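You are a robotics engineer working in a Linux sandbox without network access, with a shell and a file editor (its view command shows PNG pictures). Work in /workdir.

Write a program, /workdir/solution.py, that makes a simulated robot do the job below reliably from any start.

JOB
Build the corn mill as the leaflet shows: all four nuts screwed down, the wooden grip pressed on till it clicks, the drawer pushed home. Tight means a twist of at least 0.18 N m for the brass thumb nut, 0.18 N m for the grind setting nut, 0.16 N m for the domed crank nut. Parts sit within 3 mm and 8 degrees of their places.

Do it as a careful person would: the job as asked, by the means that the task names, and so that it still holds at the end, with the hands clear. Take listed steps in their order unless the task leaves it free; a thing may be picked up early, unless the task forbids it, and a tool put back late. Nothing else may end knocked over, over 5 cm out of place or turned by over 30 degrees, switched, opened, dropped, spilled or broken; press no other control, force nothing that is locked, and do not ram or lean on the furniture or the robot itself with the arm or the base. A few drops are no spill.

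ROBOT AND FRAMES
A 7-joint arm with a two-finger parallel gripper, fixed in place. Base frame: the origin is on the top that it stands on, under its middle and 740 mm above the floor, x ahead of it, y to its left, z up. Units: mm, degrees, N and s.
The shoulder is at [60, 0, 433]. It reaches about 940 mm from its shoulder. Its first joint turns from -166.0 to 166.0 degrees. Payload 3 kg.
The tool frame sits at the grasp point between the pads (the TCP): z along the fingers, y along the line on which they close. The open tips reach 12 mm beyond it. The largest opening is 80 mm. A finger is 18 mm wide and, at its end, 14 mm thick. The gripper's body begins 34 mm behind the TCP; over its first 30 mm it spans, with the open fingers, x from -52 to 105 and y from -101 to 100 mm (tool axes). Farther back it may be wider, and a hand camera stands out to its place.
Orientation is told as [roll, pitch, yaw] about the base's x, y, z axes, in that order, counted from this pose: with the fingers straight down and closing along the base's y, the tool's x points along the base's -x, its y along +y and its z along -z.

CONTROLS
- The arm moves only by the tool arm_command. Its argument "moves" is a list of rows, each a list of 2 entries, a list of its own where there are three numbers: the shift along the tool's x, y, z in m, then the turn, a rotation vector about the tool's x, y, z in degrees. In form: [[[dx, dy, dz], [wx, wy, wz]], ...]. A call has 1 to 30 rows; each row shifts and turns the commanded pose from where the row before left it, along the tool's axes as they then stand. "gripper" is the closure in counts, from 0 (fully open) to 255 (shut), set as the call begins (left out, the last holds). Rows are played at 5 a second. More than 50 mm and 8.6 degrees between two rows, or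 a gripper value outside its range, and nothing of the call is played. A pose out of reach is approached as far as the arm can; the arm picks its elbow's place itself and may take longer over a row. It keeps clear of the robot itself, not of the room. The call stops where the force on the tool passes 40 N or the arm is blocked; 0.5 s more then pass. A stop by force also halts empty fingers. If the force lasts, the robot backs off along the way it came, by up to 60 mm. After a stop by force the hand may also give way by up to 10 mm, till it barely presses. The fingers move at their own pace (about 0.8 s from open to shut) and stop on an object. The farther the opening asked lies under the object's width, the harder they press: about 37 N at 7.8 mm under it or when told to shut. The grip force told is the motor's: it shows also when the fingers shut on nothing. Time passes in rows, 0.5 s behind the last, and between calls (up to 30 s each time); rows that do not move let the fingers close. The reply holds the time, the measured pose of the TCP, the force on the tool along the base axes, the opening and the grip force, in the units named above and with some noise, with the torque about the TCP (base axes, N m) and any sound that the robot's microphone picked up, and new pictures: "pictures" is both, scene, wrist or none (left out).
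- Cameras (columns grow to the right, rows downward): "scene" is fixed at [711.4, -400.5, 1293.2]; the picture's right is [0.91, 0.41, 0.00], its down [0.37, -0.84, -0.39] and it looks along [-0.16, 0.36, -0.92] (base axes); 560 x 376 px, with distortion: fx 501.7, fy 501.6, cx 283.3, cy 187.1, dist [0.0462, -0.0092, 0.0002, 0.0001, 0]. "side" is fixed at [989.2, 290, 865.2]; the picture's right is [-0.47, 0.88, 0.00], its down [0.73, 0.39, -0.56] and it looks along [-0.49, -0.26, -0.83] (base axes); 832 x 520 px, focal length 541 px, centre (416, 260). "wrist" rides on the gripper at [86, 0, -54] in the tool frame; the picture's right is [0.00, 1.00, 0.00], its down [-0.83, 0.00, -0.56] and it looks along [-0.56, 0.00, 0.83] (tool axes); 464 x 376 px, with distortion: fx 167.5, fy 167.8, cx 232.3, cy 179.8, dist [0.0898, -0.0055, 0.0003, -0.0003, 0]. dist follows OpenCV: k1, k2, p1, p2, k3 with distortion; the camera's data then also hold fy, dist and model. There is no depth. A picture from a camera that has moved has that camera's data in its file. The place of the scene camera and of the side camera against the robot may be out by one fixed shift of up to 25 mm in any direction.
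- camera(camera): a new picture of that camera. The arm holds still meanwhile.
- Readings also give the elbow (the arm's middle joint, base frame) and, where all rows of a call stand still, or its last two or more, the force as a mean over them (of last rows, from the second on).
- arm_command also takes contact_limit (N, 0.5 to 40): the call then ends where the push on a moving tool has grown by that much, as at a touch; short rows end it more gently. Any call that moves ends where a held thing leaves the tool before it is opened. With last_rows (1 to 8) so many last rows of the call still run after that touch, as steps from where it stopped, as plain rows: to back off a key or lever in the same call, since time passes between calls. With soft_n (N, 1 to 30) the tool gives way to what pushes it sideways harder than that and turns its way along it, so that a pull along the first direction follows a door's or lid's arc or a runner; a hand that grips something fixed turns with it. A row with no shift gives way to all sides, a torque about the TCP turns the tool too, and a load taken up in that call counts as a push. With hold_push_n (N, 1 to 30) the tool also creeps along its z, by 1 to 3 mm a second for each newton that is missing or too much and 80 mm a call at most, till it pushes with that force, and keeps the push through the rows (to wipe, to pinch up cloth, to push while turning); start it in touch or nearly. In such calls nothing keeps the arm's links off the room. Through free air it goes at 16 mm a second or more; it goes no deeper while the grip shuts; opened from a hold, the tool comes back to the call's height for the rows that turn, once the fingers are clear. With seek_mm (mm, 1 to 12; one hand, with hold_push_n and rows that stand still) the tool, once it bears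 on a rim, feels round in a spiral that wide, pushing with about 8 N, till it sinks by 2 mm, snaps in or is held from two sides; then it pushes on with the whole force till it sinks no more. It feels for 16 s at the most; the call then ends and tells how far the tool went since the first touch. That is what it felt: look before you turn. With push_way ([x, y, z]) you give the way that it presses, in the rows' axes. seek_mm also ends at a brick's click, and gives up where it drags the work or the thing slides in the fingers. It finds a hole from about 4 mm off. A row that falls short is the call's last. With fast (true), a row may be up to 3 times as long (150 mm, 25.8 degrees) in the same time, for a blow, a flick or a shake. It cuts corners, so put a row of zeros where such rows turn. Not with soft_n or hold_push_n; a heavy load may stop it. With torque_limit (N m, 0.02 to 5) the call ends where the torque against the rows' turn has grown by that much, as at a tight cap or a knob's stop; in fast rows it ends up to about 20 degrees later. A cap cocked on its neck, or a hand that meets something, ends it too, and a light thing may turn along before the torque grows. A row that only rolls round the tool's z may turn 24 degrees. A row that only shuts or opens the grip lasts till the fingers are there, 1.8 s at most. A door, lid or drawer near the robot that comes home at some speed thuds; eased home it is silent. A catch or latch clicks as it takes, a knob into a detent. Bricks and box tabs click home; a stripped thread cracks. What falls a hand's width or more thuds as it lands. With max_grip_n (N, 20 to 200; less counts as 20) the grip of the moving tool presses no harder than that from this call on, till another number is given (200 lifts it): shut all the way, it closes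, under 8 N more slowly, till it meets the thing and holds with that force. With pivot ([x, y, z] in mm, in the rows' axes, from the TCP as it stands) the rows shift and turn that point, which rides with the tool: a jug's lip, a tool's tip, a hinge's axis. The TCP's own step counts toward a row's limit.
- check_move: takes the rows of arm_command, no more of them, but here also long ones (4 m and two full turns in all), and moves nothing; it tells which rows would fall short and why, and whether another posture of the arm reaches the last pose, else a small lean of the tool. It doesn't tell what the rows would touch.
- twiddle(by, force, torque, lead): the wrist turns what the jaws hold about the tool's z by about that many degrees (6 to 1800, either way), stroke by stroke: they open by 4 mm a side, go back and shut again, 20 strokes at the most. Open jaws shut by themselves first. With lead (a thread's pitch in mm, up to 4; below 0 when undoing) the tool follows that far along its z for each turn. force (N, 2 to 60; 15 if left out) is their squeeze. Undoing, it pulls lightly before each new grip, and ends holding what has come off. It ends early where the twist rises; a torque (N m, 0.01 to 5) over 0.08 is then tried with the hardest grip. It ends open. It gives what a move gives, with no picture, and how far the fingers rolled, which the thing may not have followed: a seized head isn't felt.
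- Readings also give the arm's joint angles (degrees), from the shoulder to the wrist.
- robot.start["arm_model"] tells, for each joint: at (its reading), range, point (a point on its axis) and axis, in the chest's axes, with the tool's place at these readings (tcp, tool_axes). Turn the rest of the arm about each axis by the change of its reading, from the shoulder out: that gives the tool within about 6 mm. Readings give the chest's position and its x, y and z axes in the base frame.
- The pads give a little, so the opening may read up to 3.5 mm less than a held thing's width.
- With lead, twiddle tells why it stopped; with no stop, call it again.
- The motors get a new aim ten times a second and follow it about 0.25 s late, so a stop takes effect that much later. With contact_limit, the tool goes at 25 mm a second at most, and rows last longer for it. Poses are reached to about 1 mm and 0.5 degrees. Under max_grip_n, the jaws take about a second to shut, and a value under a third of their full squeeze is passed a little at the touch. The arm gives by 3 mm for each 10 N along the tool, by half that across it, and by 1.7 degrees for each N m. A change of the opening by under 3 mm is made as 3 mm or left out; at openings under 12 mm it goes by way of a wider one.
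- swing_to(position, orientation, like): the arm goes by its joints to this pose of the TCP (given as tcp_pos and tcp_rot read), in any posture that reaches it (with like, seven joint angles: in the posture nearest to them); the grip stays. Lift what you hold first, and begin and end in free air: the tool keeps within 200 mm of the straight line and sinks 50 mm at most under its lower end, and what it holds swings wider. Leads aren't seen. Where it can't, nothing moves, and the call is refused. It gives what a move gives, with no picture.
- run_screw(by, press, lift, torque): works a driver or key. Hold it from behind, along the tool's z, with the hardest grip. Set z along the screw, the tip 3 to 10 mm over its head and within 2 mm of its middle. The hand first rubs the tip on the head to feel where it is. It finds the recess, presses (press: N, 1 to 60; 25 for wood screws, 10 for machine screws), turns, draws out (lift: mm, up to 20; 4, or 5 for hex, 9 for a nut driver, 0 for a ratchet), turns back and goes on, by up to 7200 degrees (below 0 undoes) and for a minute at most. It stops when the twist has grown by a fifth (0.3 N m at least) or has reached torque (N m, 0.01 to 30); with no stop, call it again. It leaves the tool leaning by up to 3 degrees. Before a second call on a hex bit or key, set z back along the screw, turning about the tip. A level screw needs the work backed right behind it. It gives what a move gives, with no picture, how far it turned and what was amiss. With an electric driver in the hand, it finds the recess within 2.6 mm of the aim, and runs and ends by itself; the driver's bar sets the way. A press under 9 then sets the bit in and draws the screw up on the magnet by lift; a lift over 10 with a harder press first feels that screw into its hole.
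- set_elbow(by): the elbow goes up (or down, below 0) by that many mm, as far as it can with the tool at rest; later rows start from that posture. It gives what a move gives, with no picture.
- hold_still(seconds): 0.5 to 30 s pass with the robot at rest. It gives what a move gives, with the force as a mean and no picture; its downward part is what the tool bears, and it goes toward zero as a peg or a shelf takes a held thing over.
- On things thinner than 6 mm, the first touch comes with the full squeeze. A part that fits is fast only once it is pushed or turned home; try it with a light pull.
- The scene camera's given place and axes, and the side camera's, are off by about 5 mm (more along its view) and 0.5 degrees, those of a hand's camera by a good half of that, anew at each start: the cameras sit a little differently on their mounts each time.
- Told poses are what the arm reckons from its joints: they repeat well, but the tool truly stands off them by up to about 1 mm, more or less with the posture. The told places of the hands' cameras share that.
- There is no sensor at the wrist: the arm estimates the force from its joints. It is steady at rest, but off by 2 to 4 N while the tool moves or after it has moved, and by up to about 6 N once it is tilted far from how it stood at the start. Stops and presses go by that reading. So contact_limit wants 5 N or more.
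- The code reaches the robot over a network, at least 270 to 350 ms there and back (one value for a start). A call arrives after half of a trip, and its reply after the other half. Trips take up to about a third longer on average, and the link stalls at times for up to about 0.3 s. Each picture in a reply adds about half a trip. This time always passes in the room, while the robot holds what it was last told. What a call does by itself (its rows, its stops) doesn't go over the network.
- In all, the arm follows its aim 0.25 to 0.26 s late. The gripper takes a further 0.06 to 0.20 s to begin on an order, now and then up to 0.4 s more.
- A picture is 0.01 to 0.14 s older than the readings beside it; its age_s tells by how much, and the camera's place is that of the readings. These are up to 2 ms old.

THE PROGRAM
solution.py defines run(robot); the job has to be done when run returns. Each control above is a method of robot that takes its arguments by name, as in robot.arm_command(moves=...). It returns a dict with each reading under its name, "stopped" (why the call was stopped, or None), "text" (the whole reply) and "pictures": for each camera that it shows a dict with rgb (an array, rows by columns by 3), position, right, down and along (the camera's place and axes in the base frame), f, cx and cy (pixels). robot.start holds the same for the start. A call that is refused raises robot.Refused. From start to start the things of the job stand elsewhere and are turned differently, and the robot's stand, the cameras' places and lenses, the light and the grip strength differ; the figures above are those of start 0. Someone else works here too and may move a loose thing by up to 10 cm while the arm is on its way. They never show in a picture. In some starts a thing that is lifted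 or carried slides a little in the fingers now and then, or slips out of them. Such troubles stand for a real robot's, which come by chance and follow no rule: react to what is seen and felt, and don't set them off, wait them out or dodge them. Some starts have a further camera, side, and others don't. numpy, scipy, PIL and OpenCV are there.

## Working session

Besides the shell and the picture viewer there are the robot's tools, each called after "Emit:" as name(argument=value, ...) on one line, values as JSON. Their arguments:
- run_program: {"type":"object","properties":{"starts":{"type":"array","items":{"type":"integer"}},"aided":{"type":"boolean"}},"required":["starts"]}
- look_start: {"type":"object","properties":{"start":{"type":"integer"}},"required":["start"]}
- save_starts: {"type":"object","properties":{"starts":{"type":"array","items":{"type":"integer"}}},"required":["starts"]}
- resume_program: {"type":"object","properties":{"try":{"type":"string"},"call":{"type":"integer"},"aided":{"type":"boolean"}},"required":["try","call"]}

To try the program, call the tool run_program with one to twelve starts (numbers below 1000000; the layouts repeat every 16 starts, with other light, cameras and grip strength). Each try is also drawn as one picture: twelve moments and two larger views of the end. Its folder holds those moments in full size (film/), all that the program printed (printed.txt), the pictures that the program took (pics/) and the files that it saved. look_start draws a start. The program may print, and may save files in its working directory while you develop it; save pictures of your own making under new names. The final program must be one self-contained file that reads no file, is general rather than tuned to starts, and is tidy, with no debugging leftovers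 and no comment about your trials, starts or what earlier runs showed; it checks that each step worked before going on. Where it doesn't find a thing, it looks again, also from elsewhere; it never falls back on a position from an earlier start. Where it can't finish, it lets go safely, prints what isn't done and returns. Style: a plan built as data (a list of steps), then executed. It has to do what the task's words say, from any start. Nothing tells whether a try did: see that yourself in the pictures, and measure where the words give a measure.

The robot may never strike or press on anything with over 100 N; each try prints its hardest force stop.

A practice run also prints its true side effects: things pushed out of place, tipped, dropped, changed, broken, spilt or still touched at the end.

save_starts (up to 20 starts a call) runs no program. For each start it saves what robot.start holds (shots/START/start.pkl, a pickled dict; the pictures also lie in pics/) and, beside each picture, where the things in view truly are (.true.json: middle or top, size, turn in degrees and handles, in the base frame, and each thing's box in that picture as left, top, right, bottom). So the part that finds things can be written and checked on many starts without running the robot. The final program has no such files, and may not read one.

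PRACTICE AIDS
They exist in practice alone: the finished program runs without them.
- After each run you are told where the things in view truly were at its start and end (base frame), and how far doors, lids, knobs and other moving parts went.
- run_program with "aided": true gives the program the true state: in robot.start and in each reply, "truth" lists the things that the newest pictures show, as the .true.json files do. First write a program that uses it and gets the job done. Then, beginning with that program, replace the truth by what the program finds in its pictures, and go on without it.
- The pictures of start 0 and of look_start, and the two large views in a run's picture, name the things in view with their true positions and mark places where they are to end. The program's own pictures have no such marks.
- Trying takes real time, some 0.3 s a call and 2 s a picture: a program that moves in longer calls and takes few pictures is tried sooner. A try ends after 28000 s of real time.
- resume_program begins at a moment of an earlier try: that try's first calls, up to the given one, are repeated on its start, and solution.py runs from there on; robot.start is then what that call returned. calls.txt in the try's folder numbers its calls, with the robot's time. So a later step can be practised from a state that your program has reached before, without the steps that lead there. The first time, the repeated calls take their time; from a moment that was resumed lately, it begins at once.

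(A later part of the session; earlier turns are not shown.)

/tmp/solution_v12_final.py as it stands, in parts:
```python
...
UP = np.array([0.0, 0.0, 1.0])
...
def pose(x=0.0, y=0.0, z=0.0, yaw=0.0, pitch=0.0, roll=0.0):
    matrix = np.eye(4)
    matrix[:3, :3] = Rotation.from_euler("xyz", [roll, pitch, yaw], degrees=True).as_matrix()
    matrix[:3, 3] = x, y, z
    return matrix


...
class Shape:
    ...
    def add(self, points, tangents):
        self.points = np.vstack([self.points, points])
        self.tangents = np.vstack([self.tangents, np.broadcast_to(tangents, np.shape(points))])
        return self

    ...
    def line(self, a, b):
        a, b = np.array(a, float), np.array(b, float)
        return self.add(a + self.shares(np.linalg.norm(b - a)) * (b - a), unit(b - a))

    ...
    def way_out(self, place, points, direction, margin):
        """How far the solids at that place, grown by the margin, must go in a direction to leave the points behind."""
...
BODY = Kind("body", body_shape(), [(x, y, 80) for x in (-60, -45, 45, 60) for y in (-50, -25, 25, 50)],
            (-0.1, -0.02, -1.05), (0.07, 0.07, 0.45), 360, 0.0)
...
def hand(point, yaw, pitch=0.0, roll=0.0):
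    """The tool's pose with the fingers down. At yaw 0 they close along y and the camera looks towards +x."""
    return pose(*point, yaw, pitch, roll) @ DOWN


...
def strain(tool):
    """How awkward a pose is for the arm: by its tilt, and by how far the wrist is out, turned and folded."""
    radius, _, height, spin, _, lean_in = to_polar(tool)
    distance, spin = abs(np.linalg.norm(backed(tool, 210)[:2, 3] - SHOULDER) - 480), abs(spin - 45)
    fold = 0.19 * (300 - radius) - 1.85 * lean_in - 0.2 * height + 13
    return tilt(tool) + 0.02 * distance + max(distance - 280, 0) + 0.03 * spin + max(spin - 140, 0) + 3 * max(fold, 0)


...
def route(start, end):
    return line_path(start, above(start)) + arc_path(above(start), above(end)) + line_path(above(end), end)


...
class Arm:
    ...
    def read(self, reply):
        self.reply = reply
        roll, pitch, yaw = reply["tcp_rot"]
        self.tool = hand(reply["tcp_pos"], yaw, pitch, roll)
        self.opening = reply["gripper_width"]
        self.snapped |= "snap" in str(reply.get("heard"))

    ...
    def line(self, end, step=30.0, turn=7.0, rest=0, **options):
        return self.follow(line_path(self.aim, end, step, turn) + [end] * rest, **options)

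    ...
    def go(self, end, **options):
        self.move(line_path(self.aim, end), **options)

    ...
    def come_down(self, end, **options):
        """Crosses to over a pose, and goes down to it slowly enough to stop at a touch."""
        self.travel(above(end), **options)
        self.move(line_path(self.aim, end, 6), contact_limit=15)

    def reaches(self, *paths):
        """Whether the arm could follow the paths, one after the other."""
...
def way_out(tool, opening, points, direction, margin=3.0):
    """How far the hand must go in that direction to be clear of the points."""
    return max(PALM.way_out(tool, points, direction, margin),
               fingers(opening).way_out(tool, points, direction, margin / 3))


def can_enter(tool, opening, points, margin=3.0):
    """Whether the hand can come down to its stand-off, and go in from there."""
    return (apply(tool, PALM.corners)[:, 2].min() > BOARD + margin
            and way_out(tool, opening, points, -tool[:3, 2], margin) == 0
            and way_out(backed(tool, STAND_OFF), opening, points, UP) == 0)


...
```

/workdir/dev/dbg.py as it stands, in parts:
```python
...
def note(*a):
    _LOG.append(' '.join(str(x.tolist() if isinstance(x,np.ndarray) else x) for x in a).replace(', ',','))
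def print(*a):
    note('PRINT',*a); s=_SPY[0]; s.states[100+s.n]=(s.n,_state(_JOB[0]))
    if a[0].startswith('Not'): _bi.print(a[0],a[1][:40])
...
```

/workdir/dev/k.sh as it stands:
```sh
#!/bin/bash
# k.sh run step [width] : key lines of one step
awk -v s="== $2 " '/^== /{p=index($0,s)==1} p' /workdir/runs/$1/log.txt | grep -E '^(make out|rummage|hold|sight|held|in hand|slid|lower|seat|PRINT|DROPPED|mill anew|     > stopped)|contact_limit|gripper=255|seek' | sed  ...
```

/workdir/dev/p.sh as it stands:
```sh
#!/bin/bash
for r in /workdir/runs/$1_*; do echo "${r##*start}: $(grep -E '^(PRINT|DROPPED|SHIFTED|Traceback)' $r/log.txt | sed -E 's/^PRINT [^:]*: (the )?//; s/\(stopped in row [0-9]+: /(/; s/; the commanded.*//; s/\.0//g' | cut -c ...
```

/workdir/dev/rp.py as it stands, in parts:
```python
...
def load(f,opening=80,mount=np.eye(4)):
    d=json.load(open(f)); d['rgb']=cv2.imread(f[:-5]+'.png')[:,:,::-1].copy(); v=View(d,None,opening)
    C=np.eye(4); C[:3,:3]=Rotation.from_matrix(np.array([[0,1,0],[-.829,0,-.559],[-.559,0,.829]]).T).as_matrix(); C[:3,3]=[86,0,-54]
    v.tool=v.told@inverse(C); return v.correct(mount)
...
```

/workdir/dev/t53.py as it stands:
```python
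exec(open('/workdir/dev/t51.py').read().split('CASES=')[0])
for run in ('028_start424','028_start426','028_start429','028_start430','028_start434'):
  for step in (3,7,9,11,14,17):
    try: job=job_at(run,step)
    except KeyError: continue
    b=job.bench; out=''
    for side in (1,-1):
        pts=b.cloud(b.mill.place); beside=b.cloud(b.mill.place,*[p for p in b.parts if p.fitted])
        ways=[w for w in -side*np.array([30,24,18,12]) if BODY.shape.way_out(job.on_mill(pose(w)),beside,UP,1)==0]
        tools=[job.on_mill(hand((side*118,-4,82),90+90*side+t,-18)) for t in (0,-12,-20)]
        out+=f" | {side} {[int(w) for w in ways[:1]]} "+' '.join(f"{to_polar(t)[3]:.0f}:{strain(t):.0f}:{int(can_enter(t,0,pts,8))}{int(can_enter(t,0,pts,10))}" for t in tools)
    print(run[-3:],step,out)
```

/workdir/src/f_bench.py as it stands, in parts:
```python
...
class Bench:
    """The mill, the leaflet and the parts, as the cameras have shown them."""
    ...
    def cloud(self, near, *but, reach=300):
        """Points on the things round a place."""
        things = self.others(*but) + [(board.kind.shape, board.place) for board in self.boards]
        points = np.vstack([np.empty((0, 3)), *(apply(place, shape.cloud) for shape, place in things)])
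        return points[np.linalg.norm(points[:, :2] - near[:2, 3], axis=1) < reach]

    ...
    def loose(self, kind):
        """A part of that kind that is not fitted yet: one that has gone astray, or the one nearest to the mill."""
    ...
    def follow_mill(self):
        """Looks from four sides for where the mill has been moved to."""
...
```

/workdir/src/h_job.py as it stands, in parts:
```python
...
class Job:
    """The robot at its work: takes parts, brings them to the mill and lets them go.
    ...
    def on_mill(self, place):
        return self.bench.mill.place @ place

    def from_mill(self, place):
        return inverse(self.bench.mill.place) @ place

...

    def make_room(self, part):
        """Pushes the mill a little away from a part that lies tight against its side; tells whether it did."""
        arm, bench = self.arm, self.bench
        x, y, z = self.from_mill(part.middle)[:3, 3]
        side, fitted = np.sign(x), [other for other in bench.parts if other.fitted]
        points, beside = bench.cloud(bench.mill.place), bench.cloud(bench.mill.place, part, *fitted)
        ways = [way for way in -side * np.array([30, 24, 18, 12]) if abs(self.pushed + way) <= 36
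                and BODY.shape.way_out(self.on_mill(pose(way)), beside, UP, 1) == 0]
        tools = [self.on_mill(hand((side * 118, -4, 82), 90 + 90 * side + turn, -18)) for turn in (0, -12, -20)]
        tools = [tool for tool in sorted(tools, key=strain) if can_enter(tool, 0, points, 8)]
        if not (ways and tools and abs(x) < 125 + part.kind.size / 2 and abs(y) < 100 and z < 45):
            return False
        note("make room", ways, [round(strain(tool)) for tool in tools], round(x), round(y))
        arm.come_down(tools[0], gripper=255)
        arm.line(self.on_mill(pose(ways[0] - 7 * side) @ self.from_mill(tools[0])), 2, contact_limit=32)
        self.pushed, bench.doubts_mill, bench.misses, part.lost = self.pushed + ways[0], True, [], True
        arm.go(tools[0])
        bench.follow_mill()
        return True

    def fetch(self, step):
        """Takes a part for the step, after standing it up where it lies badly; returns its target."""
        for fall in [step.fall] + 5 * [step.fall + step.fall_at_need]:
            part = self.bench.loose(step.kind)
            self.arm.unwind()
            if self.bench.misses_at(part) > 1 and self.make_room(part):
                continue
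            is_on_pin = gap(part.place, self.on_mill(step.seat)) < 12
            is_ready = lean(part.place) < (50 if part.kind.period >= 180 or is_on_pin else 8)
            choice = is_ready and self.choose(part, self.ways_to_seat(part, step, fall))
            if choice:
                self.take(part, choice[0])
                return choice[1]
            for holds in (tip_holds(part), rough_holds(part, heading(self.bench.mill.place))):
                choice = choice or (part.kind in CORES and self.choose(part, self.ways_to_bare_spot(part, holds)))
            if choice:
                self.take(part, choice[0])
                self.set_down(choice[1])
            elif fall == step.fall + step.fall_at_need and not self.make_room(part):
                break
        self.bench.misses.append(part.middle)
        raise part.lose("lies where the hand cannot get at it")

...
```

```bash
cd /workdir && sed -i 's/90+90\*side+t,-18)) for t in (0,-12,-20)/85+90*side,t)) for t in (-16,-20,-24)/; s/pts,8)/pts,6)/; s/pts,10)/pts,7)/; s/(3,7,9,11,14,17)/(3,7,17)/' dev/t53.py && python3 dev/t53.py
```

```text
424 3  | 1 [-24] 10:33:11 10:59:11 10:85:11 | -1 [30] 184:25:11 184:29:11 184:33:11
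424 7  | 1 [-30] 10:34:11 10:60:11 10:86:11 | -1 [30] 184:25:11 184:29:11 184:33:11
424 17  | 1 [-24] 10:33:00 10:59:11 10:85:11 | -1 [30] 184:25:00 184:29:11 184:33:11
426 3  | 1 [-30] 1:54:11 1:80:11 1:107:11 | -1 [24] 179:24:11 179:28:11 179:32:11
426 7  | 1 [-24] 1:53:11 1:80:11 1:106:11 | -1 [24] 179:24:11 179:28:11 179:32:11
426 17  | 1 [-24] 1:53:00 1:80:11 1:106:11 | -1 [24] 179:24:00 179:28:11 179:32:11
429 3  | 1 [-18] 31:18:11 31:33:11 31:56:11 | -1 [24] 199:39:11 199:43:11 199:47:11
429 7  | 1 [-18] 31:18:11 31:33:11 31:57:11 | -1 [24] 199:38:11 199:43:11 199:47:11
429 17  | 1 [-18] 31:18:00 31:34:11 31:58:11 | -1 [24] 198:38:00 198:42:11 198:47:11
430 3  | 1 [-30] 10:45:11 10:72:11 10:98:11 | -1 [24] 185:24:11 185:28:11 185:33:11
430 7  | 1 [-30] 10:45:11 10:72:11 10:98:11 | -1 [24] 184:24:11 184:28:11 184:33:11
430 17  | 1 [-30] 10:46:00 10:72:11 10:98:11 | -1 [24] 184:24:00 184:28:11 184:33:11
434 3  | 1 [-30] 33:19:11 33:38:11 33:61:11 | -1 [30] 200:39:11 200:44:11 200:48:11
434 7  | 1 [-30] 33:19:11 33:39:11 33:62:11 | -1 [30] 200:39:11 200:43:11 200:48:11
```

```bash
cd /workdir && python3 - <<'E'
import sys; sys.path.insert(0,'dev')
from ed import edit, swap
s=open('src/h_job.py').read()
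a=s.index('    def make_room'); b=s.index('    def fetch')
s=s[:a]+'''    def make_room(self, part):
        """Pushes the mill a little away from a part that lies tight against its side; tells whether it did."""
        arm, bench = self.arm, self.bench
        x, y, z = self.from_mill(part.middle)[:3, 3]
        if abs(x) > 125 + part.kind.size / 2 or abs(y) > 100 or z > 45:
            return False
        side, fitted = np.sign(x), [other for other in bench.parts if other.fitted]
        points, beside = bench.cloud(bench.mill.place), bench.cloud(bench.mill.place, part, *fitted)
        ways = [way for way in -side * np.array([30, 24, 18, 12])
                if abs(self.pushed + way) <= 36 and BODY.shape.way_out(self.on_mill(pose(way)), beside, UP, 1) == 0]
        tools = [self.on_mill(hand((side * 118, -4, 82), 85 + 90 * side, pitch)) for pitch in (-16, -20)]
        tools = [tool for tool in tools if can_enter(tool, 0, points, 7) and arm.reaches(route(arm.aim, tool))]
        note("make room", ways, [round(strain(tool)) for tool in tools], round(x), round(y))
        if not (ways and tools):
            return False
        arm.come_down(tools[0], gripper=255)
        self.pushed += ways[0]
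        bench.doubts_mill, bench.misses, part.lost = True, [], True
        arm.line(self.on_mill(pose(ways[0] - 7 * side) @ self.from_mill(tools[0])), 2, contact_limit=32)
        arm.go(tools[0])
        bench.follow_mill()
        return True

'''+s[b:]
open('src/h_job.py','w').write(s)
E
cat > dev/x6.py <<'E'
ATTEMPTS=5
_ma=Bench.misses_at; _FORCED=set(); _fetch=Job.fetch
def _f(job,step):
    part=job.bench.loose(step.kind)
    if FORCE[0] and part.stray and _DROPPED.get(_SPY[0].tag) and step not in _FORCED:
        _FORCED.add(step); job.make_room(part)
    return _fetch(job,step)
Job.fetch=_f
FORCE=[False]; _ps=_pick_steps
def _pick_steps(robot):
    global DROP_P
    _ps(robot); FORCE[0]=DROP_P==0.001; DROP_P=0
E
python3 dev/mk.py by='{1:[0,6,7,(9,-114,5)],2:[0,(5,120,10)],4:[0,1,2,5,6,7,8,9,10,(14,-113,0)],7:[0,(4,-132,0)],0:[0,1,2,4,5,6,7,8,(11,122,0),0.001],3:[0,(3,112,15),6,(9,-114,10),0.001],10:[0,1,2,5,6,7,8,(11,122,10),0.001],13:[0,(3,110,30),(5,118,40)]}' extra=x6.py
```

```text
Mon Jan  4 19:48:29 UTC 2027
2276 lines
```

Emit:
run_program(starts=[0,1,2,3,4,7,10,13], aided=true)

```text
start 0: the program ran to its end; ended at 1566 s after 597 calls; force stops 0; side effects: none; picture: runs/032_start0/film.png
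truly, at the start (base frame, mm): corn mill body middle [528.0, -86.0, 96.0], turned -165.0 degrees; meal drawer middle [835.0, 38.0, 31.0], turned -177.0 degrees; burr spring middle [332.0, -8.0, 16.0], turned -176.0 degrees; ring burr middle [709.0, 55.0, 20.0], turned -177.0 degrees; cone burr middle [341.0, -122.0, 35.0], turned -176.0 degrees; mill hopper middle [787.0, -96.0, 35.0], turned -177.0 degrees; mill crank middle [254.0, 51.0, 32.0], turned -176.0 degrees; brass thumb nut middle [262.0, -13.0, 16.0], turned -176.0 degrees; brass thumb nut middle [193.0, -19.0, 16.0], turned -176.0 degrees; grind setting nut middle [271.0, -118.0, 16.0], turned -176.0 degrees; domed crank nut middle [713.0, -15.0, 19.0], turned -177.0 degrees; wooden crank grip middle [201.0, -123.0, 27.0], turned -176.0 degrees
truly, at the end (base frame, mm): 
Not done: set the grind nut on the spindle

start 1: the program ran to its end; ended at 590 s after 212 calls; force stops 0; side effects: none; picture: runs/032_start1/film.png
truly, at the start (base frame, mm): corn mill body middle [603.0, -89.0, 96.0], turned -169.0 degrees; meal drawer middle [919.0, 18.0, 31.0], turned -180.0 degrees; burr spring middle [415.0, 3.0, 16.0], turned -179.0 degrees; ring burr middle [794.0, 40.0, 20.0], turned -180.0 degrees; cone burr middle [418.0, -111.0, 35.0], turned -179.0 degrees; mill hopper middle [864.0, -114.0, 35.0], turned -180.0 degrees; mill crank middle [340.0, 67.0, 32.0], turned -179.0 degrees; brass thumb nut middle [345.0, 2.0, 16.0], turned -179.0 degrees; brass thumb nut middle [275.0, 0.0, 16.0], turned -179.0 degrees; grind setting nut middle [348.0, -103.0, 16.0], turned -179.0 degrees; domed crank nut middle [794.0, -30.0, 19.0], turned -180.0 degrees; wooden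 crank grip middle [278.0, -105.0, 27.0], turned -179.0 degrees; corn mill leaflet middle [567.0, -315.0, 133.0], turned -178.0 degrees; green hose middle [127.0, -303.0, 12.0]; green hose plug middle [142.0, -165.0, 16.0], turned -75.0 degrees; green hose plug middle [104.0, -166.0, 16.0], turned -98.0 degrees
truly, at the end (base frame, mm): corn mill body middle [578.0, -93.0, 96.0], turned -170.0 degrees; meal drawer middle [919.0, 18.0, 31.0], turned -180.0 degrees; burr spring middle [415.0, 3.0, 16.0], turned -179.0 degrees; ring burr middle [794.0, 40.0, 20.0], turned -180.0 degrees; cone burr middle [418.0, -111.0, 35.0], turned -179.0 degrees; mill hopper middle [580.0, -98.0, 125.0], turned -169.0 degrees; mill crank middle [340.0, 67.0, 32.0], turned -179.0 degrees; brass thumb nut middle [498.0, -112.0, 123.0], turned -167.0 degrees; brass thumb nut middle [661.0, -82.0, 123.0], turned 39.0 degrees; grind setting nut middle [348.0, -103.0, 16.0], turned -179.0 degrees; domed crank nut middle [794.0, -30.0, 19.0], turned -180.0 degrees; wooden crank grip middle [278.0, -105.0, 27.0], turned -179.0 degrees; corn mill leaflet middle [567.0, -315.0, 133.0], turned -178.0 degrees; mill hopper board middle [864.0, -44.0, 7.0], turned -180.0 degrees; mill crank board middle [346.0, -33.0, 9.0], turned -179.0 degrees

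start 2: the program ran to its end; ended at 1564 s after 551 calls; force stops 0; side effects: none; picture: runs/032_start2/film.png
truly, at the start (base frame, mm): corn mill body middle [223.0, -488.0, 96.0], turned 138.0 degrees; meal drawer middle [539.0, -621.0, 31.0], turned 141.0 degrees; burr spring middle [191.0, -274.0, 16.0], turned 133.0 degrees; ring burr middle [457.0, -524.0, 20.0], turned 141.0 degrees; cone burr middle [107.0, -352.0, 35.0], turned 133.0 degrees; mill hopper middle [413.0, -689.0, 35.0], turned 141.0 degrees; mill crank middle [188.0, -175.0, 32.0], turned 133.0 degrees; brass thumb nut middle [143.0, -222.0, 16.0], turned 133.0 degrees; brass thumb nut middle [95.0, -171.0, 16.0], turned 133.0 degrees; grind setting nut middle [66.0, -294.0, 16.0], turned 133.0 degrees; domed crank nut middle [412.0, -579.0, 19.0], turned 141.0 degrees; wooden crank grip middle [19.0, -243.0, 27.0], turned 133.0 degrees; mill crank board middle [118.0, -246.0, 9.0], turned 133.0 degrees; corn mill leaflet middle [88.0, -655.0, 133.0], turned 133.0 degrees
truly, at the end (base frame, mm): corn mill body middle [223.0, -488.0, 96.0], turned 138.0 degrees; meal drawer middle [539.0, -621.0, 31.0], turned 141.0 degrees; burr spring middle [191.0, -274.0, 16.0], turned 133.0 degrees; ring burr middle [457.0, -524.0, 20.0], turned 141.0 degrees; cone burr middle [219.0, -492.0, 107.0], turned -42.0 degrees; mill hopper middle [413.0, -689.0, 35.0], turned 141.0 degrees; mill crank middle [188.0, -175.0, 32.0], turned 133.0 degrees; brass thumb nut middle [143.0, -222.0, 16.0], turned 133.0 degrees; brass thumb nut middle [95.0, -171.0, 16.0], turned 133.0 degrees; grind setting nut middle [66.0, -294.0, 16.0], turned 133.0 degrees; domed crank nut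 middle [412.0, -579.0, 19.0], turned 141.0 degrees; wooden crank grip middle [19.0, -243.0, 27.0], turned 133.0 degrees; corn mill leaflet middle [88.0, -655.0, 133.0], turned 133.0 degrees; mill crank board middle [118.0, -246.0, 9.0], turned 133.0 degrees
Not done: put the cone burr on the spindle

start 3: the program ran to its end; ended at 1439 s after 495 calls; force stops 0; side effects: none; picture: runs/032_start3/film.png
truly, at the start (base frame, mm): corn mill body middle [211.0, -475.0, 96.0], turned 132.0 degrees; meal drawer middle [547.0, -658.0, 31.0], turned 119.0 degrees; burr spring middle [196.0, -267.0, 16.0], turned 134.0 degrees; ring burr middle [507.0, -537.0, 20.0], turned 119.0 degrees; cone burr middle [113.0, -347.0, 35.0], turned 134.0 degrees; mill hopper middle [405.0, -674.0, 35.0], turned 119.0 degrees; mill crank middle [193.0, -169.0, 32.0], turned 134.0 degrees; brass thumb nut middle [148.0, -217.0, 16.0], turned 134.0 degrees; brass thumb nut middle [100.0, -166.0, 16.0], turned 134.0 degrees; grind setting nut middle [72.0, -289.0, 16.0], turned 134.0 degrees; domed crank nut middle [446.0, -571.0, 19.0], turned 119.0 degrees; wooden crank grip middle [23.0, -238.0, 27.0], turned 134.0 degrees; mill crank board middle [122.0, -241.0, 9.0], turned 134.0 degrees; corn mill leaflet middle [103.0, -660.0, 133.0], turned 135.0 degrees
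truly, at the end (base frame, mm): corn mill body middle [226.0, -494.0, 96.0], turned 132.0 degrees; meal drawer middle [547.0, -658.0, 31.0], turned 119.0 degrees; burr spring middle [146.0, -360.0, 16.0], turned 111.0 degrees; ring burr middle [507.0, -537.0, 20.0], turned 119.0 degrees; cone burr middle [113.0, -347.0, 35.0], turned 134.0 degrees; mill hopper middle [405.0, -674.0, 35.0], turned 119.0 degrees; mill crank middle [193.0, -169.0, 32.0], turned 134.0 degrees; brass thumb nut middle [148.0, -217.0, 16.0], turned 134.0 degrees; brass thumb nut middle [100.0, -166.0, 16.0], turned 134.0 degrees; grind setting nut middle [72.0, -289.0, 16.0], turned 134.0 degrees; domed crank nut middle [446.0, -571.0, 19.0], turned 119.0 degrees; wooden crank grip middle [23.0, -238.0, 27.0], turned 134.0 degrees; corn mill leaflet middle [103.0, -660.0, 133.0], turned 135.0 degrees; mill hopper board middle [467.0, -640.0, 7.0], turned 119.0 degrees
Not done: put the spring on the spindle; put the h

start 4: the program ran to its end; ended at 2015 s after 705 calls; force stops 0; side effects: none; picture: runs/032_start4/film.png
truly, at the start (base frame, mm): corn mill body middle [575.0, -122.0, 96.0], turned -175.0 degrees; meal drawer middle [895.0, -40.0, 31.0], turned 177.0 degrees; burr spring middle [389.0, -35.0, 16.0], turned 178.0 degrees; ring burr middle [772.0, -10.0, 20.0], turned 177.0 degrees; cone burr middle [386.0, -150.0, 35.0], turned 178.0 degrees; mill hopper middle [833.0, -169.0, 35.0], turned 177.0 degrees; mill crank middle [318.0, 32.0, 32.0], turned 178.0 degrees; brass thumb nut middle [319.0, -33.0, 16.0], turned 178.0 degrees; brass thumb nut middle [249.0, -31.0, 16.0], turned 178.0 degrees; grind setting nut middle [316.0,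 -138.0, 16.0], turned 178.0 degrees; domed crank nut middle [768.0, -80.0, 19.0], turned 177.0 degrees; wooden crank grip middle [246.0, -136.0, 27.0], turned 178.0 degrees; mill crank board middle [318.0, -68.0, 9.0], turned 178.0 degrees; corn mill leaflet middle [615.0, -380.0, 133.0], turned -179.0 degrees
truly, at the end (base frame, mm): corn mill body middle [575.0, -122.0, 96.0], turned -175.0 degrees; meal drawer middle [574.0, -106.0, 35.0], turned -175.0 degrees; burr spring middle [389.0, -35.0, 16.0], turned 178.0 degrees; ring burr middle [772.0, -10.0, 20.0], turned 177.0 degrees; cone burr middle [576.0, -127.0, 107.0], turned -179.0 degrees; mill hopper middle [833.0, -169.0, 35.0], turned 177.0 degrees; mill crank middle [318.0, 32.0, 32.0], turned 178.0 degrees; brass thumb nut middle [319.0, -33.0, 16.0], turned 178.0 degrees; brass thumb nut middle [249.0, -31.0, 16.0], turned 178.0 degrees; grind setting nut middle [316.0, -138.0, 16.0], turned 178.0 degrees; domed crank nut middle [768.0, -80.0, 19.0], turned 177.0 degrees; wooden crank grip middle [246.0, -136.0, 27.0], turned 178.0 degrees; corn mill leaflet middle [615.0, -380.0, 133.0], turned -179.0 degrees; mill crank board middle [318.0, -68.0, 9.0], turned 178.0 degrees
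Not done: put the cone burr on the spindle; put th

start 7: the program ran to its end; ended at 256 s after 104 calls; force stops 0; side effects: none; picture: runs/032_start7/film.png
truly, at the start (base frame, mm): corn mill body middle [589.0, -146.0, 96.0], turned -178.0 degrees; meal drawer middle [918.0, -19.0, 31.0], turned 176.0 degrees; burr spring middle [412.0, -26.0, 16.0], turned 179.0 degrees; ring burr middle [795.0, 13.0, 20.0], turned 176.0 degrees; cone burr middle [410.0, -140.0, 35.0], turned 179.0 degrees; mill hopper middle [854.0, -146.0, 35.0], turned 176.0 degrees; mill crank middle [340.0, 41.0, 32.0], turned 179.0 degrees; brass thumb nut middle [342.0, -24.0, 16.0], turned 179.0 degrees; brass thumb nut middle [272.0, -22.0, 16.0], turned 179.0 degrees; grind setting nut middle [340.0, -129.0, 16.0], turned 179.0 degrees; domed crank nut middle [790.0, -57.0, 19.0], turned 176.0 degrees; wooden crank grip middle [270.0, -127.0, 27.0], turned 179.0 degrees; corn mill leaflet middle [631.0, -376.0, 133.0], turned -178.0 degrees; mill crank board middle [342.0, -59.0, 9.0], turned 179.0 degrees; green hose plug middle [131.0, -180.0, 16.0], turned -77.0 degrees; green hose middle [110.0, -318.0, 12.0]
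truly, at the end (base frame, mm): corn mill body middle [589.0, -146.0, 96.0], turned -178.0 degrees; meal drawer middle [918.0, -19.0, 31.0], turned 176.0 degrees; burr spring middle [412.0, -26.0, 16.0], turned 179.0 degrees; ring burr middle [589.0, -151.0, 92.0], turned 62.0 degrees; cone burr middle [410.0, -140.0, 35.0], turned 179.0 degrees; mill hopper middle [854.0, -146.0, 35.0], turned 176.0 degrees; mill crank middle [340.0, 41.0, 32.0], turned 179.0 degrees; brass thumb nut middle [342.0, -24.0, 16.0], turned 179.0 degrees; brass thumb nut middle [272.0, -22.0, 16.0], turned 179.0 degrees; grind setting nut middle [340.0, -129.0, 16.0], turned 179.0 degrees; domed crank nut middle [790.0, -57.0, 19.0], turned 176.0 degrees; wooden crank grip middle [270.0, -127.0, 27.0], turned 179.0 degrees; corn mill leaflet middle [631.0, -376.0, 133.0], turned -178.0 degrees

start 10: the program ran to its end; ended at 2270 s after 813 calls; force stops 0; side effects: none; picture: runs/032_start10/film.png
truly, at the start (base frame, mm): corn mill body middle [266.0, -453.0, 96.0], turned 119.0 degrees; meal drawer middle [580.0, -606.0, 31.0], turned 132.0 degrees; burr spring middle [201.0, -259.0, 16.0], turned 135.0 degrees; ring burr middle [514.0, -497.0, 20.0], turned 132.0 degrees; cone burr middle [120.0, -341.0, 35.0], turned 135.0 degrees; mill hopper middle [446.0, -653.0, 35.0], turned 132.0 degrees; mill crank middle [195.0, -161.0, 32.0], turned 135.0 degrees; brass thumb nut middle [151.0, -210.0, 16.0], turned 135.0 degrees; brass thumb nut middle [102.0, -160.0, 16.0], turned 135.0 degrees; grind setting nut middle [77.0, -284.0, 16.0], turned 135.0 degrees; domed crank nut middle [462.0, -544.0, 19.0], turned 132.0 degrees; wooden crank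 grip middle [28.0, -235.0, 27.0], turned 135.0 degrees; mill crank board middle [127.0, -235.0, 9.0], turned 135.0 degrees; mill hopper board middle [498.0, -606.0, 7.0], turned 132.0 degrees; corn mill leaflet middle [130.0, -685.0, 133.0], turned 137.0 degrees
truly, at the end (base frame, mm): corn mill body middle [266.0, -453.0, 96.0], turned 119.0 degrees; meal drawer middle [280.0, -445.0, 35.0], turned 119.0 degrees; burr spring middle [201.0, -259.0, 16.0], turned 135.0 degrees; ring burr middle [514.0, -497.0, 20.0], turned 132.0 degrees; cone burr middle [262.0, -455.0, 107.0], turned 141.0 degrees; mill hopper middle [446.0, -653.0, 35.0], turned 132.0 degrees; mill crank middle [195.0, -161.0, 32.0], turned 135.0 degrees; brass thumb nut middle [151.0, -210.0, 16.0], turned 135.0 degrees; brass thumb nut middle [102.0, -160.0, 16.0], turned 135.0 degrees; grind setting nut middle [77.0, -284.0, 16.0], turned 135.0 degrees; domed crank nut middle [462.0, -544.0, 19.0], turned 132.0 degrees; wooden crank grip middle [28.0, -235.0, 27.0], turned 135.0 degrees; corn mill leaflet middle [130.0, -685.0, 133.0], turned 137.0 degrees; mill crank board middle [127.0, -235.0, 9.0], turned 135.0 degrees
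Not done: put the cone burr on the spindle; put th

start 13: the program ran to its end; ended at 561 s after 187 calls; force stops 0; side effects: none; picture: runs/032_start13/film.png
truly, at the start (base frame, mm): corn mill body middle [576.0, -117.0, 96.0], turned -164.0 degrees; meal drawer middle [878.0, 22.0, 31.0], turned -176.0 degrees; burr spring middle [389.0, -35.0, 16.0], turned -176.0 degrees; ring burr middle [752.0, 35.0, 20.0], turned -176.0 degrees; cone burr middle [397.0, -150.0, 35.0], turned -176.0 degrees; mill hopper middle [833.0, -114.0, 35.0], turned -176.0 degrees; mill crank middle [310.0, 24.0, 32.0], turned -176.0 degrees; brass thumb nut middle [319.0, -41.0, 16.0], turned -176.0 degrees; brass thumb nut middle [249.0, -46.0, 16.0], turned -176.0 degrees; grind setting nut middle [327.0, -145.0, 16.0], turned -176.0 degrees; domed crank nut middle [757.0, -34.0, 19.0], turned -176.0 degrees; wooden crank grip middle [257.0, -151.0, 27.0], turned -176.0 degrees; mill crank board middle [321.0, -76.0, 9.0], turned -176.0 degrees
truly, at the end (base frame, mm): corn mill body middle [587.0, -114.0, 96.0], turned -165.0 degrees; meal drawer middle [878.0, 22.0, 31.0], turned -176.0 degrees; burr spring middle [480.0, -180.0, 8.0], turned -156.0 degrees; ring burr middle [752.0, 35.0, 20.0], turned -176.0 degrees; cone burr middle [397.0, -150.0, 35.0], turned -176.0 degrees; mill hopper middle [833.0, -114.0, 35.0], turned -176.0 degrees; mill crank middle [310.0, 24.0, 32.0], turned -176.0 degrees; brass thumb nut middle [319.0, -41.0, 16.0], turned -176.0 degrees; brass thumb nut middle [249.0, -46.0, 16.0], turned -176.0 degrees; grind setting nut middle [327.0, -145.0, 16.0], turned -176.0 degrees; domed crank nut middle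 [757.0, -34.0, 19.0], turned -176.0 degrees; wooden crank grip middle [257.0, -151.0, 27.0], turned -176.0 degrees; corn mill leaflet middle [656.0, -335.0, 133.0], turned -177.0 degrees; mill crank board middle [321.0, -76.0, 9.0], turned -176.0 degrees
Not done: put the spring on the spindle; put the c
```

```bash
cd /workdir && cp /tmp/solution_v12_final.py solution.py; bash dev/p.sh 032 50 | cut -c1-420; for r in runs/032_*; do grep -A7 '^make room' $r/log.txt | grep -E 'make room|limit=32|stopped' | cut -c1-150 | sed "s/^/${r##*start} /"; done; echo; bash dev/k.sh 032_start0 11 140 | grep -v 'sight mill' | head -50
```

```text
0: drawer is no longer where it was|cone burr does not sit on its seat|DROPPED grind nut 122 0|grind nut slipped out|4 it found no way there; nothing moved|set the grind nut on the spindle|
1: DROPPED thumb nut -114 5|thumb nut slipped out|
10: 5 cone burr does not sit on its seat|put the cone burr on the spindle; put the hopper o|
13: DROPPED spring 110 30|spring slipped out|4 spring lies where the hand cannot get at it|put the spring on the spindle; put the cone burr o|
2: DROPPED cone burr 120 10|cone burr slipped out|cone burr does not sit on its seat|2 cone burr is not to be seen|cone burr did not come between the jaws|put the cone burr on the spindle|
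3: DROPPED spring 112 15|spring slipped out|spring did not come between the jaws|3 spring lies where the hand cannot get at it|put the spring on the spindle; put the hopper on i|
4: 4 cone burr does not sit on its seat|cone burr is not to be seen|put the cone burr on the spindle; put the hopper o|
7: DROPPED ring burr -132 0|ring burr slipped out|
0 make room [np.float64(-18.0),np.float64(-12.0)] [71] 132 4
0 #445 arm12 contact_limit=32 t1159 p[430.5,-109.9,82.6] r[0.0,-19.4,9.7] F[-20.0,-0.9,2.6] M0.25 w0.0 g28.1 j7 -189 ez657
1 make room [np.float64(30.0),np.float64(24.0),np.float64(18.0),np.float64(12.0)] [32,36] -115 4
1 #149 arm19 contact_limit=32 t395 p[689.4,-72.2,84.5] r[0.2,-14.9,-173.9] F[17.2,5.0,-1.2] M0.29 w0.0 g24.3 j7 -172 ez537
13 make room [np.float64(-18.0),np.float64(-12.0)] [18,33] 110 29
13 #77 arm13 contact_limit=32 t209 p[470.9,-148.4,82.2] r[-0.2,-15.9,10.9] F[0.3,-0.1,-0.5] M0.2 w0.0 g20.6 j7 -116 ez629
13      > stopped in row 11: the force on the tool changed by as much as was asked; the commanded pose now lies on the row's line,as far along as the too
13 make room [np.float64(-12.0)] [18,31] 115 30
13 #99 arm11 contact_limit=32 t292 p[476.8,-145.2,81.9] r[0.1,-15.6,10.6] F[-0.7,-0.3,-0.5] M0.15 w0.0 g19.6 j7 -52 ez643
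13      > stopped in row 11: the force on the tool changed by as much as was asked; the commanded pose now lies on the row's line,as far along as the too
13 make room [] [18,30] 120 31
13 make room [] [18,30] 120 31
13 make room [] [18,30] 120 31
13 make room [] [18,30] 120 31
13 make room [] [18,30] 120 31
13 make room [] [18,30] 120 31
3 make room [np.float64(-30.0),np.float64(-24.0),np.float64(-18.0),np.float64(-12.0)] [34,58] 129 -36
3 #70 arm19 contact_limit=32 t189 p[149.6,-411.0,84.2] r[0.0,-15.2,-52.3] F[-12.2,20.3,5.1] M0.37 w0.0 g21.0 j7 -84 ez379

hold 108 0 35 [241,-29,24,29,-7,13] 0 to [478,-11,174,55,-12,9] [0,0,158] yaw -150 lean 0.0
sight grind nut 0.67 [-0.8,-0.4,0,0,0,0] TRUE[1.4,-0.2,0] 0.79
sight grind nut 0.62 [-0,-0.1,0,0,0,0] TRUE[1.4,-0.1,0] 0.77
#424 arm10 contact_limit=8 p[269.3,-117.1,24] r[0.1,15,0.1] F[-0.6,1.5,0.3] w53.4 g0
#425 arm1 gripper=255 p[269.4,-117.2,24] r[0.1,14.9,0.1] F[-0.3,1.6,-0.1] w41 g37.2
held 41 [0.1,0,0,-0.1,0.1,-0.1]
#430 arm1 gripper=255 p[410.8,-120,153.2] r[0.3,14.9,44.3] F[0.1,0.4,-0.4] w0 g28.6
DROPPED grind nut 122 0
PRINT the grind nut slipped out
make out grind nut 1.33 col 0.91 [402.9,-126.9,14.6] yaw -14 lean 178.9 TRUE(old)[8.1,7.9,122.4]
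#442 arm20 gripper=255 p[413.5,-115.5,294.7] r[0,-19.6,9.1] F[-1.2,-0.8,-0.9] w0 g29.1
#443 arm30 contact_limit=15 p[415,-115.7,117.5] r[0,-20.1,9.1] F[0,-1.6,-0.5] w0 g28
#444 arm7 contact_limit=15 p[415.1,-115.4,82.1] r[0,-20.1,9.1] F[-0.6,-0.3,-0.3] w0 g28.6
#445 arm12 contact_limit=32 p[430.5,-109.9,82.6] r[0,-19.4,9.7] F[-20,-0.9,2.6] w0 g28.1
mill anew [0.55,0.74,0.75,0.43,0.45,0.21,0.45] [-11.4,0,0,0,0,-0.9] TRUE(old)[-11.1,-3.2,0] y2
make out grind nut 1.37 col 0.96 [402.8,-126.7,15.3] yaw 142.8 lean 179.5 TRUE(old)[8.2,7.7,121.7]
hold 12 0 828 [364,-21,17,46,17,-16] 0 to [713,3,33,132,-43,-38] [-256.2,-70.4,30.8] yaw 36.3 lean 99.0
sight grind nut 0.67 [0.1,0,0.4,-0.1,-0.1,-0] TRUE(old)[8.3,7.7,122.1] 0.65
sight grind nut 0.54 [-0,0,0.2,-0.2,-0.3,-0] TRUE(old)[8.2,7.6,122.4] 0.52
make out grind nut 1.35 col 0.86 [402.8,-126.7,14.7] yaw 134.7 lean 179.9 TRUE(old)[8.2,7.7,122.3]
#472 arm10 contact_limit=8 p[401.6,-127.4,16.7] r[0.1,-24,25.2] F[0.5,-0.6,-0.7] w53.1 g0
#473 arm1 gripper=255 p[401.7,-127.4,16.7] r[0,-24,25.6] F[0.5,-0.8,-0.8] w40.6 g36.4
held 40.6 [0.4,-0.7,0.1,0.1,-0.1,0.3]
PRINT it found no way there; nothing moved
#484 arm10 contact_limit=6 p[402.3,-126.6,16.8] r[0.1,-24.2,25.6] F[-1.3,0,-0.5] w40.6 g37
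make out grind nut 1.34 col 0.96 [403.6,-125.8,15] yaw 143.5 lean 179.2 TRUE[0.4,-0.2,-15] tilt180
hold 9 0 838 [364,-20,17,38,14,-18] 0 to [713,3,33,132,-43,-38] [-255.2,-71,30.8] yaw 38 lean 99.0
sight grind nut 0.65 [0,0.1,0.3,-0.3,0.1,-0] TRUE[0.4,-0.3,-14.7] tilt180 0.67
sight grind nut 0.48 [-0,-0,-0,-0.5,-0.1,-0] TRUE[0.4,-0.2,-14.7] tilt180 0.52
make out grind nut 1.32 col 0.96 [403.6,-125.7,14.7] yaw 141.9 lean 179.6 TRUE[0.4,-0.3,-14.7] tilt180
#506 arm10 contact_limit=8 p[401.3,-126,16.3] r[0.4,-23.5,17.5] F[-1.1,-0.1,-0.3] w53.4 g0
#507 arm1 gripper=255 p[401.3,-126.1,16.4] r[0.4,-23.5,17.5] F[-1.1,-0.3,-0.2] w41 g36.8
held 41 [-0.1,0.2,0,-0.3,-0.1,-0.3]
PRINT it found no way there; nothing moved
#518 arm11 contact_limit=6 p[401.1,-126.4,16.8] r[0.4,-23.4,17.5] F[-0.4,0.2,-1.1] w41 g36.8
make out grind nut 1.39 col 0.96 [403.2,-125.6,15.2] yaw -132 lean 179 TRUE[-0.2,-0.4,-15.2] tilt180
hold 15 0 825 [364,-20,17,45,17,-16] 0 to [713,3,33,132,-43,-38] [-255.1,-70.8,30.8] yaw -168.1 lean 99.0
sight grind nut 0.64 [-0.1,0.1,0.6,0.6,0.1,0] TRUE[-0.1,-0.5,-14.6] tilt180 0.67
sight grind nut 0.52 [-0,0,0.1,0.8,-0.3,0] TRUE[-0.1,-0.6,-14.5] tilt180 0.54
make out grind nut 1.35 col 0.77 [403.1,-125.5,14.6] yaw 44.6 lean 179.7 TRUE[-0.1,-0.5,-14.6] tilt180
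#540 arm10 contact_limit=8 p[401.4,-126.1,16.6] r[-0.3,-23.9,24.8] F[-0.7,-0.5,-0.9] w53.1 g0
#541 arm1 gripper=255 p[401.4,-126.1,16.7] r[-0.3,-23.9,24.8] F[-0.7,-0.6,-0.9] w40.6 g36.9
held 40.6 [0.3,0.1,0,0.3,-0,0.1]
PRINT it found no way there; nothing moved
#552 arm10 contact_limit=6 p[401.5,-126.1,16.8] r[-0.3,-24.1,24.8] F[-0.6,0.6,-0.7] w40.6 g37
make out grind nut 1.36 col 0.95 [403.2,-125.3,15.2] yaw -101.6 lean 179.1 TRUE[-0.2,0.3,-15.2] tilt180
hold 18 0 825 [364,-20,17,45,17,-16] 0 to [713,3,33,132,-43,-38] [-254.8,-71,30.8] yaw -154.9 lean 99.0
sight grind nut 0.68 [-0.1,0,0.5,0.3,0,0] TRUE[-0.2,0.2,-14.6] tilt180 0.69
sight grind nut 0.51 [0,-0,-0,0.3,-0,0] TRUE[-0.2,0.2,-14.7] tilt180 0.54
make out grind nut 1.34 col 0.92 [403.2,-125.2,14.7] yaw -171.7 lean 179.8 TRUE[-0.2,0.2,-14.7] tilt180
```

```bash
cd /workdir && sed -n '/^#473 /,/^#485 /p' runs/032_start0/log.txt | cut -c1-220; python3 - <<'E'
import pickle
L=pickle.load(open('/workdir/runs/032_start0/log.pkl','rb'))
for i in (424,430,442,444,445,446,448,460,466,468,470,472,474,475,476,477,478,479,480):
    r=L[i][1]
    if 'joint angles' in r: print(i,r['joint angles'],r['tcp_pos'],r['tcp_rot'])
E
```

```text
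#473 arm1 gripper=255 t1255 p[401.7,-127.4,16.7] r[0.0,-24.0,25.6] F[0.5,-0.8,-0.8] M0.13 w40.6 g36.4 j7 -195 ez612
held 40.6 [0.4,-0.7,0.1,0.1,-0.1,0.3]
#474 arm4  t1257 p[401.4,-127.4,34.4] r[0.0,-24.0,25.6] F[-0.5,0.7,-1.0] M-0.02 w40.6 g37.0 j7 -194 ez627
#475 arm5  t1259 p[375.8,-140.2,80.4] r[0.1,-24.0,25.6] F[-0.8,-0.6,-0.9] M0.03 w40.6 g36.5 j7 -187 ez668
#476 arm30  t1262 p[488.9,-125.6,192.2] r[-19.9,-8.4,56.7] F[-1.5,-0.3,-1.3] M0.14 w40.6 g37.0 j7 -195 ez708
     > out of reach,approached as far as the arm can: row 11 (row 11: joint 3 at its end (1 is at the shoulder); short by 14.0 mm and 5.0 degrees)
#477 arm5  t1264 p[488.0,-124.8,294.9] r[-19.9,-8.4,57.1] F[0.4,0.4,-1.0] M-0.05 w40.6 g36.5 j7 -202 ez722
landed [-0.9,0.8,-0.1] [-0.1,-0.1,-0.4]
#478 arm6  t1265 p[499.7,-128.8,305.4] r[-17.0,-8.4,53.1] F[0.2,0.2,-0.9] M0.06 w40.6 g36.6 j7 -210 ez718
     > out of reach,approached as far as the arm can: row 1 (row 1: joint 6,7 at its end (1 is at the shoulder); short by 9.0 mm and 2.0 degrees)
landed [-78.5,23.0,-74.6] [14.9,-11.8,-23.0]
#479 set0 by=120 t1266 p[499.7,-128.7,305.4] r[-17.0,-8.4,53.1] F[0.5,-0.1,-1.0] M0.06 w40.6 g36.7 j7 -210 ez718
     > out of reach,approached as far as the arm can: row 1
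#480 swing_to REFUSED it found no way there; nothing moved
PRINT set the grind nut on the spindle: it found no way there; nothing moved
#481 arm3  t1268 p[499.7,-128.7,305.4] r[-17.0,-8.4,53.1] F[0.5,0.0,-0.9] M0.06 w40.6 g36.7 j7 -210 ez718
#482 arm15  t1272 p[402.8,-127.1,96.2] r[-0.4,-24.2,25.7] F[-0.2,-0.6,0.0] M0.04 w40.6 g36.5 j7 -182 ez675
#483 arm3  t1274 p[401.0,-128.0,36.2] r[0.1,-23.8,25.6] F[-0.6,-0.7,-1.1] M0.0 w40.6 g37.4 j7 -191 ez630
landed [-0.7,-0.6,-0.5] [-0.1,0.2,0.0]
#484 arm10 contact_limit=6 t1276 p[402.3,-126.6,16.8] r[0.1,-24.2,25.6] F[-1.3,0.0,-0.5] M0.08 w40.6 g37.0 j7 -195 ez613
#485 arm1 gripper=83 t1278 p[402.1,-126.7,17.1] r[0.1,-24.2,25.6] F[-1.2,-0.1,-0.2] M0.08 w53.4 g0.1 j7 -195 ez613
424 [-13.4, 38.1, -13.5, 162.1, -20.1, -6.1, -5.4] [269.3, -117.1, 24.0] [0.1, 15.0, 0.1]
430 [-11.9, 12.2, -5.8, 153.8, -29.8, 24.3, -33.6] [410.8, -120.0, 153.2] [0.3, 14.9, 44.3]
442 [127.0, 25.5, -137.9, 166.0, 61.0, 26.9, -74.2] [413.5, -115.5, 294.7] [0.0, -19.6, 9.1]
444 [143.9, -31.3, -163.7, 138.0, 157.8, 5.8, -190.0] [415.1, -115.4, 82.1] [0.0, -20.1, 9.1]
445 [146.1, -32.4, -163.9, 135.2, 158.1, 3.6, -189.1] [430.5, -109.9, 82.6] [0.0, -19.4, 9.7]
446 [144.8, -31.0, -164.3, 138.6, 156.8, 6.6, -188.9] [413.9, -115.4, 82.1] [-0.2, -20.4, 9.4]
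448 [67.7, -23.6, -79.1, 142.3, 144.6, -27.0, -174.0] [414.9, -116.0, 295.0] [-0.2, -20.3, 9.4]
460 [-7.8, 11.0, -9.5, 160.7, 11.7, 8.6, -168.3] [402.4, -127.0, 153.3] [0.1, 0.0, 139.6]
468 [128.9, -30.2, -155.5, 145.0, 130.4, 9.6, -186.1] [376.0, -139.8, 80.9] [0.0, -23.5, 25.2]
470 [135.6, -36.7, -161.4, 140.0, 136.1, 11.9, -191.5] [388.5, -133.0, 46.7] [0.0, -23.5, 25.2]
472 [138.6, -42.6, -163.7, 135.3, 139.7, 13.6, -195.3] [401.6, -127.4, 16.7] [0.1, -24.0, 25.2]
474 [136.9, -39.6, -161.7, 137.1, 138.1, 12.1, -193.5] [401.4, -127.4, 34.4] [0.0, -24.0, 25.6]
475 [127.6, -30.5, -154.7, 145.1, 129.9, 9.8, -186.7] [375.8, -140.2, 80.4] [0.1, -24.0, 25.6]
476 [155.5, -18.3, -162.3, 135.6, 129.7, -8.3, -195.1] [488.9, -125.6, 192.2] [-19.9, -8.4, 56.7]
477 [97.3, -21.1, -100.9, 133.1, 130.3, -28.9, -202.4] [488.0, -124.8, 294.9] [-19.9, -8.4, 57.1]
478 [104.9, -21.1, -109.7, 126.2, 139.8, -32.8, -209.5] [499.7, -128.8, 305.4] [-17.0, -8.4, 53.1]
479 [104.8, -21.2, -109.6, 126.2, 139.8, -32.8, -209.5] [499.7, -128.7, 305.4] [-17.0, -8.4, 53.1]
```

```bash
cd /workdir && bash dev/k.sh 032_start3 3 130 | grep -vE 'sight mill|make out domed' | sed -n 7,34p; echo; bash dev/k.sh 032_start13 3 130 | grep -vE 'sight mill|make out domed' | sed -n 7,26p
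```

```text
     > stopped in row 8: the held thing left the tool
#31 arm1 gripper=255 p[152.4,-363,151.6] r[0.2,-0.3,-21.5] F[1,-0.8,1.1] w0 g21.1
DROPPED spring 112 15
PRINT the spring slipped out
make out spring 0.98 col 0.85 [149.5,-367.1,11.9] yaw -167.6 lean 89.9 TRUE[-3.5,7.1,-6.9] tilt90
rummage [(0.51,[146,-358,9]),(0.45,[145,-358,11]),(0.45,[145,-358,12]),(0.41,[145,-356,9]),(0.38,[147,-357,15]),(0.38,[141,-358,13
make out spring 1.07 col 0.59 [150.1,-360.5,0.5] yaw 35.1 lean 26.6 TRUE[-4.1,0.5,4.5] tilt90
#67 arm26 gripper=255 p[130.2,-388.7,295.2] r[0.1,-16.1,-52.9] F[1.3,-0.3,0] w0 g21.2
#68 arm30 contact_limit=15 p[131.4,-388.9,117.2] r[0.1,-16.1,-52.8] F[-0.6,-1.1,-0.4] w0 g20.9
#69 arm7 contact_limit=15 p[131.7,-389,81.8] r[0.1,-16.1,-52.9] F[-0.1,-0.9,-0.8] w0 g21
#70 arm19 contact_limit=32 p[149.6,-411,84.2] r[0,-15.2,-52.3] F[-12.2,20.3,5.1] w0 g21
mill anew [0.29,0.66,0.66,0.27,0.27,0.18,0.15] [-23.9,1.7,0,0,0,-0.8] TRUE[0.3,0.4,0] y1
make out spring 1.07 col 0.85 [153.5,-357,13.5] yaw -157 lean 88.4 TRUE[-7.5,-3,-8.5] tilt90
rummage [(0.44,[145,-359,11]),(0.41,[145,-359,12]),(0.39,[145,-357,13]),(0.38,[144,-354,13]),(0.36,[150,-358,14]),(0.35,[150,-356,
make out spring 1.06 col 0.88 [153.5,-357.4,13.4] yaw -158.9 lean 85.6 TRUE[-7.5,-2.6,-8.4] tilt90
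hold 9 0 -12 [370,-77,21,28,0,0] 0 to [724,-57,24,-37,0,-0] [-243.7,-107.1,16.5] yaw 24.7 lean 85.6
sight spring 0.61 [0.2,0.2,0.1,1,-0.6,-0] TRUE[-7.4,-2.4,-8.3] tilt90 0.23
sight spring 0.6 [-0,0.4,0.1,2.5,-1.8,0] TRUE[-7.5,-1.9,-8.3] tilt90 0.39
make out spring 1.12 col 0.49 [139.5,-362.5,14.6] yaw 26 lean 82.3 TRUE[6.5,2.5,-9.6] tilt90
#121 arm9 contact_limit=8 p[146.7,-360.7,35.6] r[-1.8,0.2,-51.1] F[-0.9,-0.8,0] w27.1 g0
     > stopped in row 7: contact
PRINT the spring did not come between the jaws
#124 arm14 contact_limit=15 p[148.5,-358.9,105.6] r[-1.8,0.2,-51.6] F[-1.4,0.3,-0.7] w27.1 g0
make out spring 1.08 col 0.8 [153.2,-357.2,13.3] yaw -157.5 lean 87 TRUE[-7.2,-2.8,-8.3] tilt90
rummage [(0.41,[146,-359,9]),(0.41,[145,-357,12]),(0.4,[146,-359,14]),(0.39,[144,-354,12]),(0.36,[149,-358,12]),(0.34,[142,-358,13
make out spring 1.03 col 0.79 [148.5,-356.7,1.1] yaw -49.4 lean 18.1 TRUE[-2.5,-3.3,3.9] tilt90
make out spring 0.82 col 0.79 [291.7,-605.2,5.9] yaw -152.4 lean 79.4 TRUE[-145.7,245.2,-0.9] tilt90
make out spring 0.6 col 0.57 [315.5,-555.6,80.1] yaw 170.1 lean 0 TRUE[-169.5,195.6,-75.1] tilt90

#31 arm1 gripper=255 p[479.6,-180.2,131.9] r[-0.1,-0.3,46.3] F[-0.8,1.1,-0.9] w0 g20.1
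DROPPED spring 110 30
PRINT the spring slipped out
make out spring 0.98 col 0.77 [430.6,-187.8,8.3] yaw 96.6 lean 93.1 TRUE[49.4,7.8,-8.3]
rummage [(0.4,[479,-181,10]),(0.39,[478,-180,8]),(0.38,[481,-181,13]),(0.35,[478,-179,11]),(0.18,[386,-38,14]),(0.12,[395,-24,13])
make out spring 1.01 col 0.87 [430.8,-188.1,7.6] yaw 95.8 lean 93 TRUE[49.2,8.1,-7.6]
make out spring 1.11 col 0.47 [479.9,-180,0] yaw 118.6 lean 0 TRUE[0.1,0,-0]
#74 arm22 gripper=255 p[463,-149.4,293.9] r[0,-15.7,11] F[-0.8,-0.2,-0.3] w0 g20.6
#75 arm30 contact_limit=15 p[463.2,-150.8,118.1] r[0,-15.7,10.9] F[-0.7,0.1,1.2] w0 g20.3
#76 arm7 contact_limit=15 p[463.4,-150.8,82.5] r[0,-15.7,10.9] F[-0.6,-1.2,-0.5] w0 g20.5
#77 arm13 contact_limit=32 p[470.9,-148.4,82.2] r[-0.2,-15.9,10.9] F[0.3,-0.1,-0.5] w0 g20.6
     > stopped in row 11: contact
mill anew [0.7,0.7,0.7,0.27,0.21,0.14,0.31] [-5.9,0.1,0,0,0,-0.2] TRUE[0.3,0.7,0] y0
make out spring 1.19 col 0.47 [480.2,-180,-0.1] yaw 17.4 lean 0 TRUE[-0.2,0,0.1]
#96 arm20 gripper=255 p[469.6,-148.6,294.9] r[0.3,-16.2,10.4] F[-0.6,-0.4,0] w0 g19.7
#97 arm30 contact_limit=15 p[466.9,-148.3,117.6] r[0,-15.8,10.4] F[0.2,-0.7,0.2] w0 g19.1
#98 arm7 contact_limit=15 p[467,-148.5,82.7] r[-0.1,-15.8,10.4] F[0.3,-1.6,1] w0 g19.1
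#99 arm11 contact_limit=32 p[476.8,-145.2,81.9] r[0.1,-15.6,10.6] F[-0.7,-0.3,-0.5] w0 g19.6
     > stopped in row 11: contact
mill anew [0.66,0.66,0.66,0.27,0.2,0.26,0.29] [-5.2,-0.2,0,0,0,-0.4] TRUE[0.3,0.1,0] y-0
```

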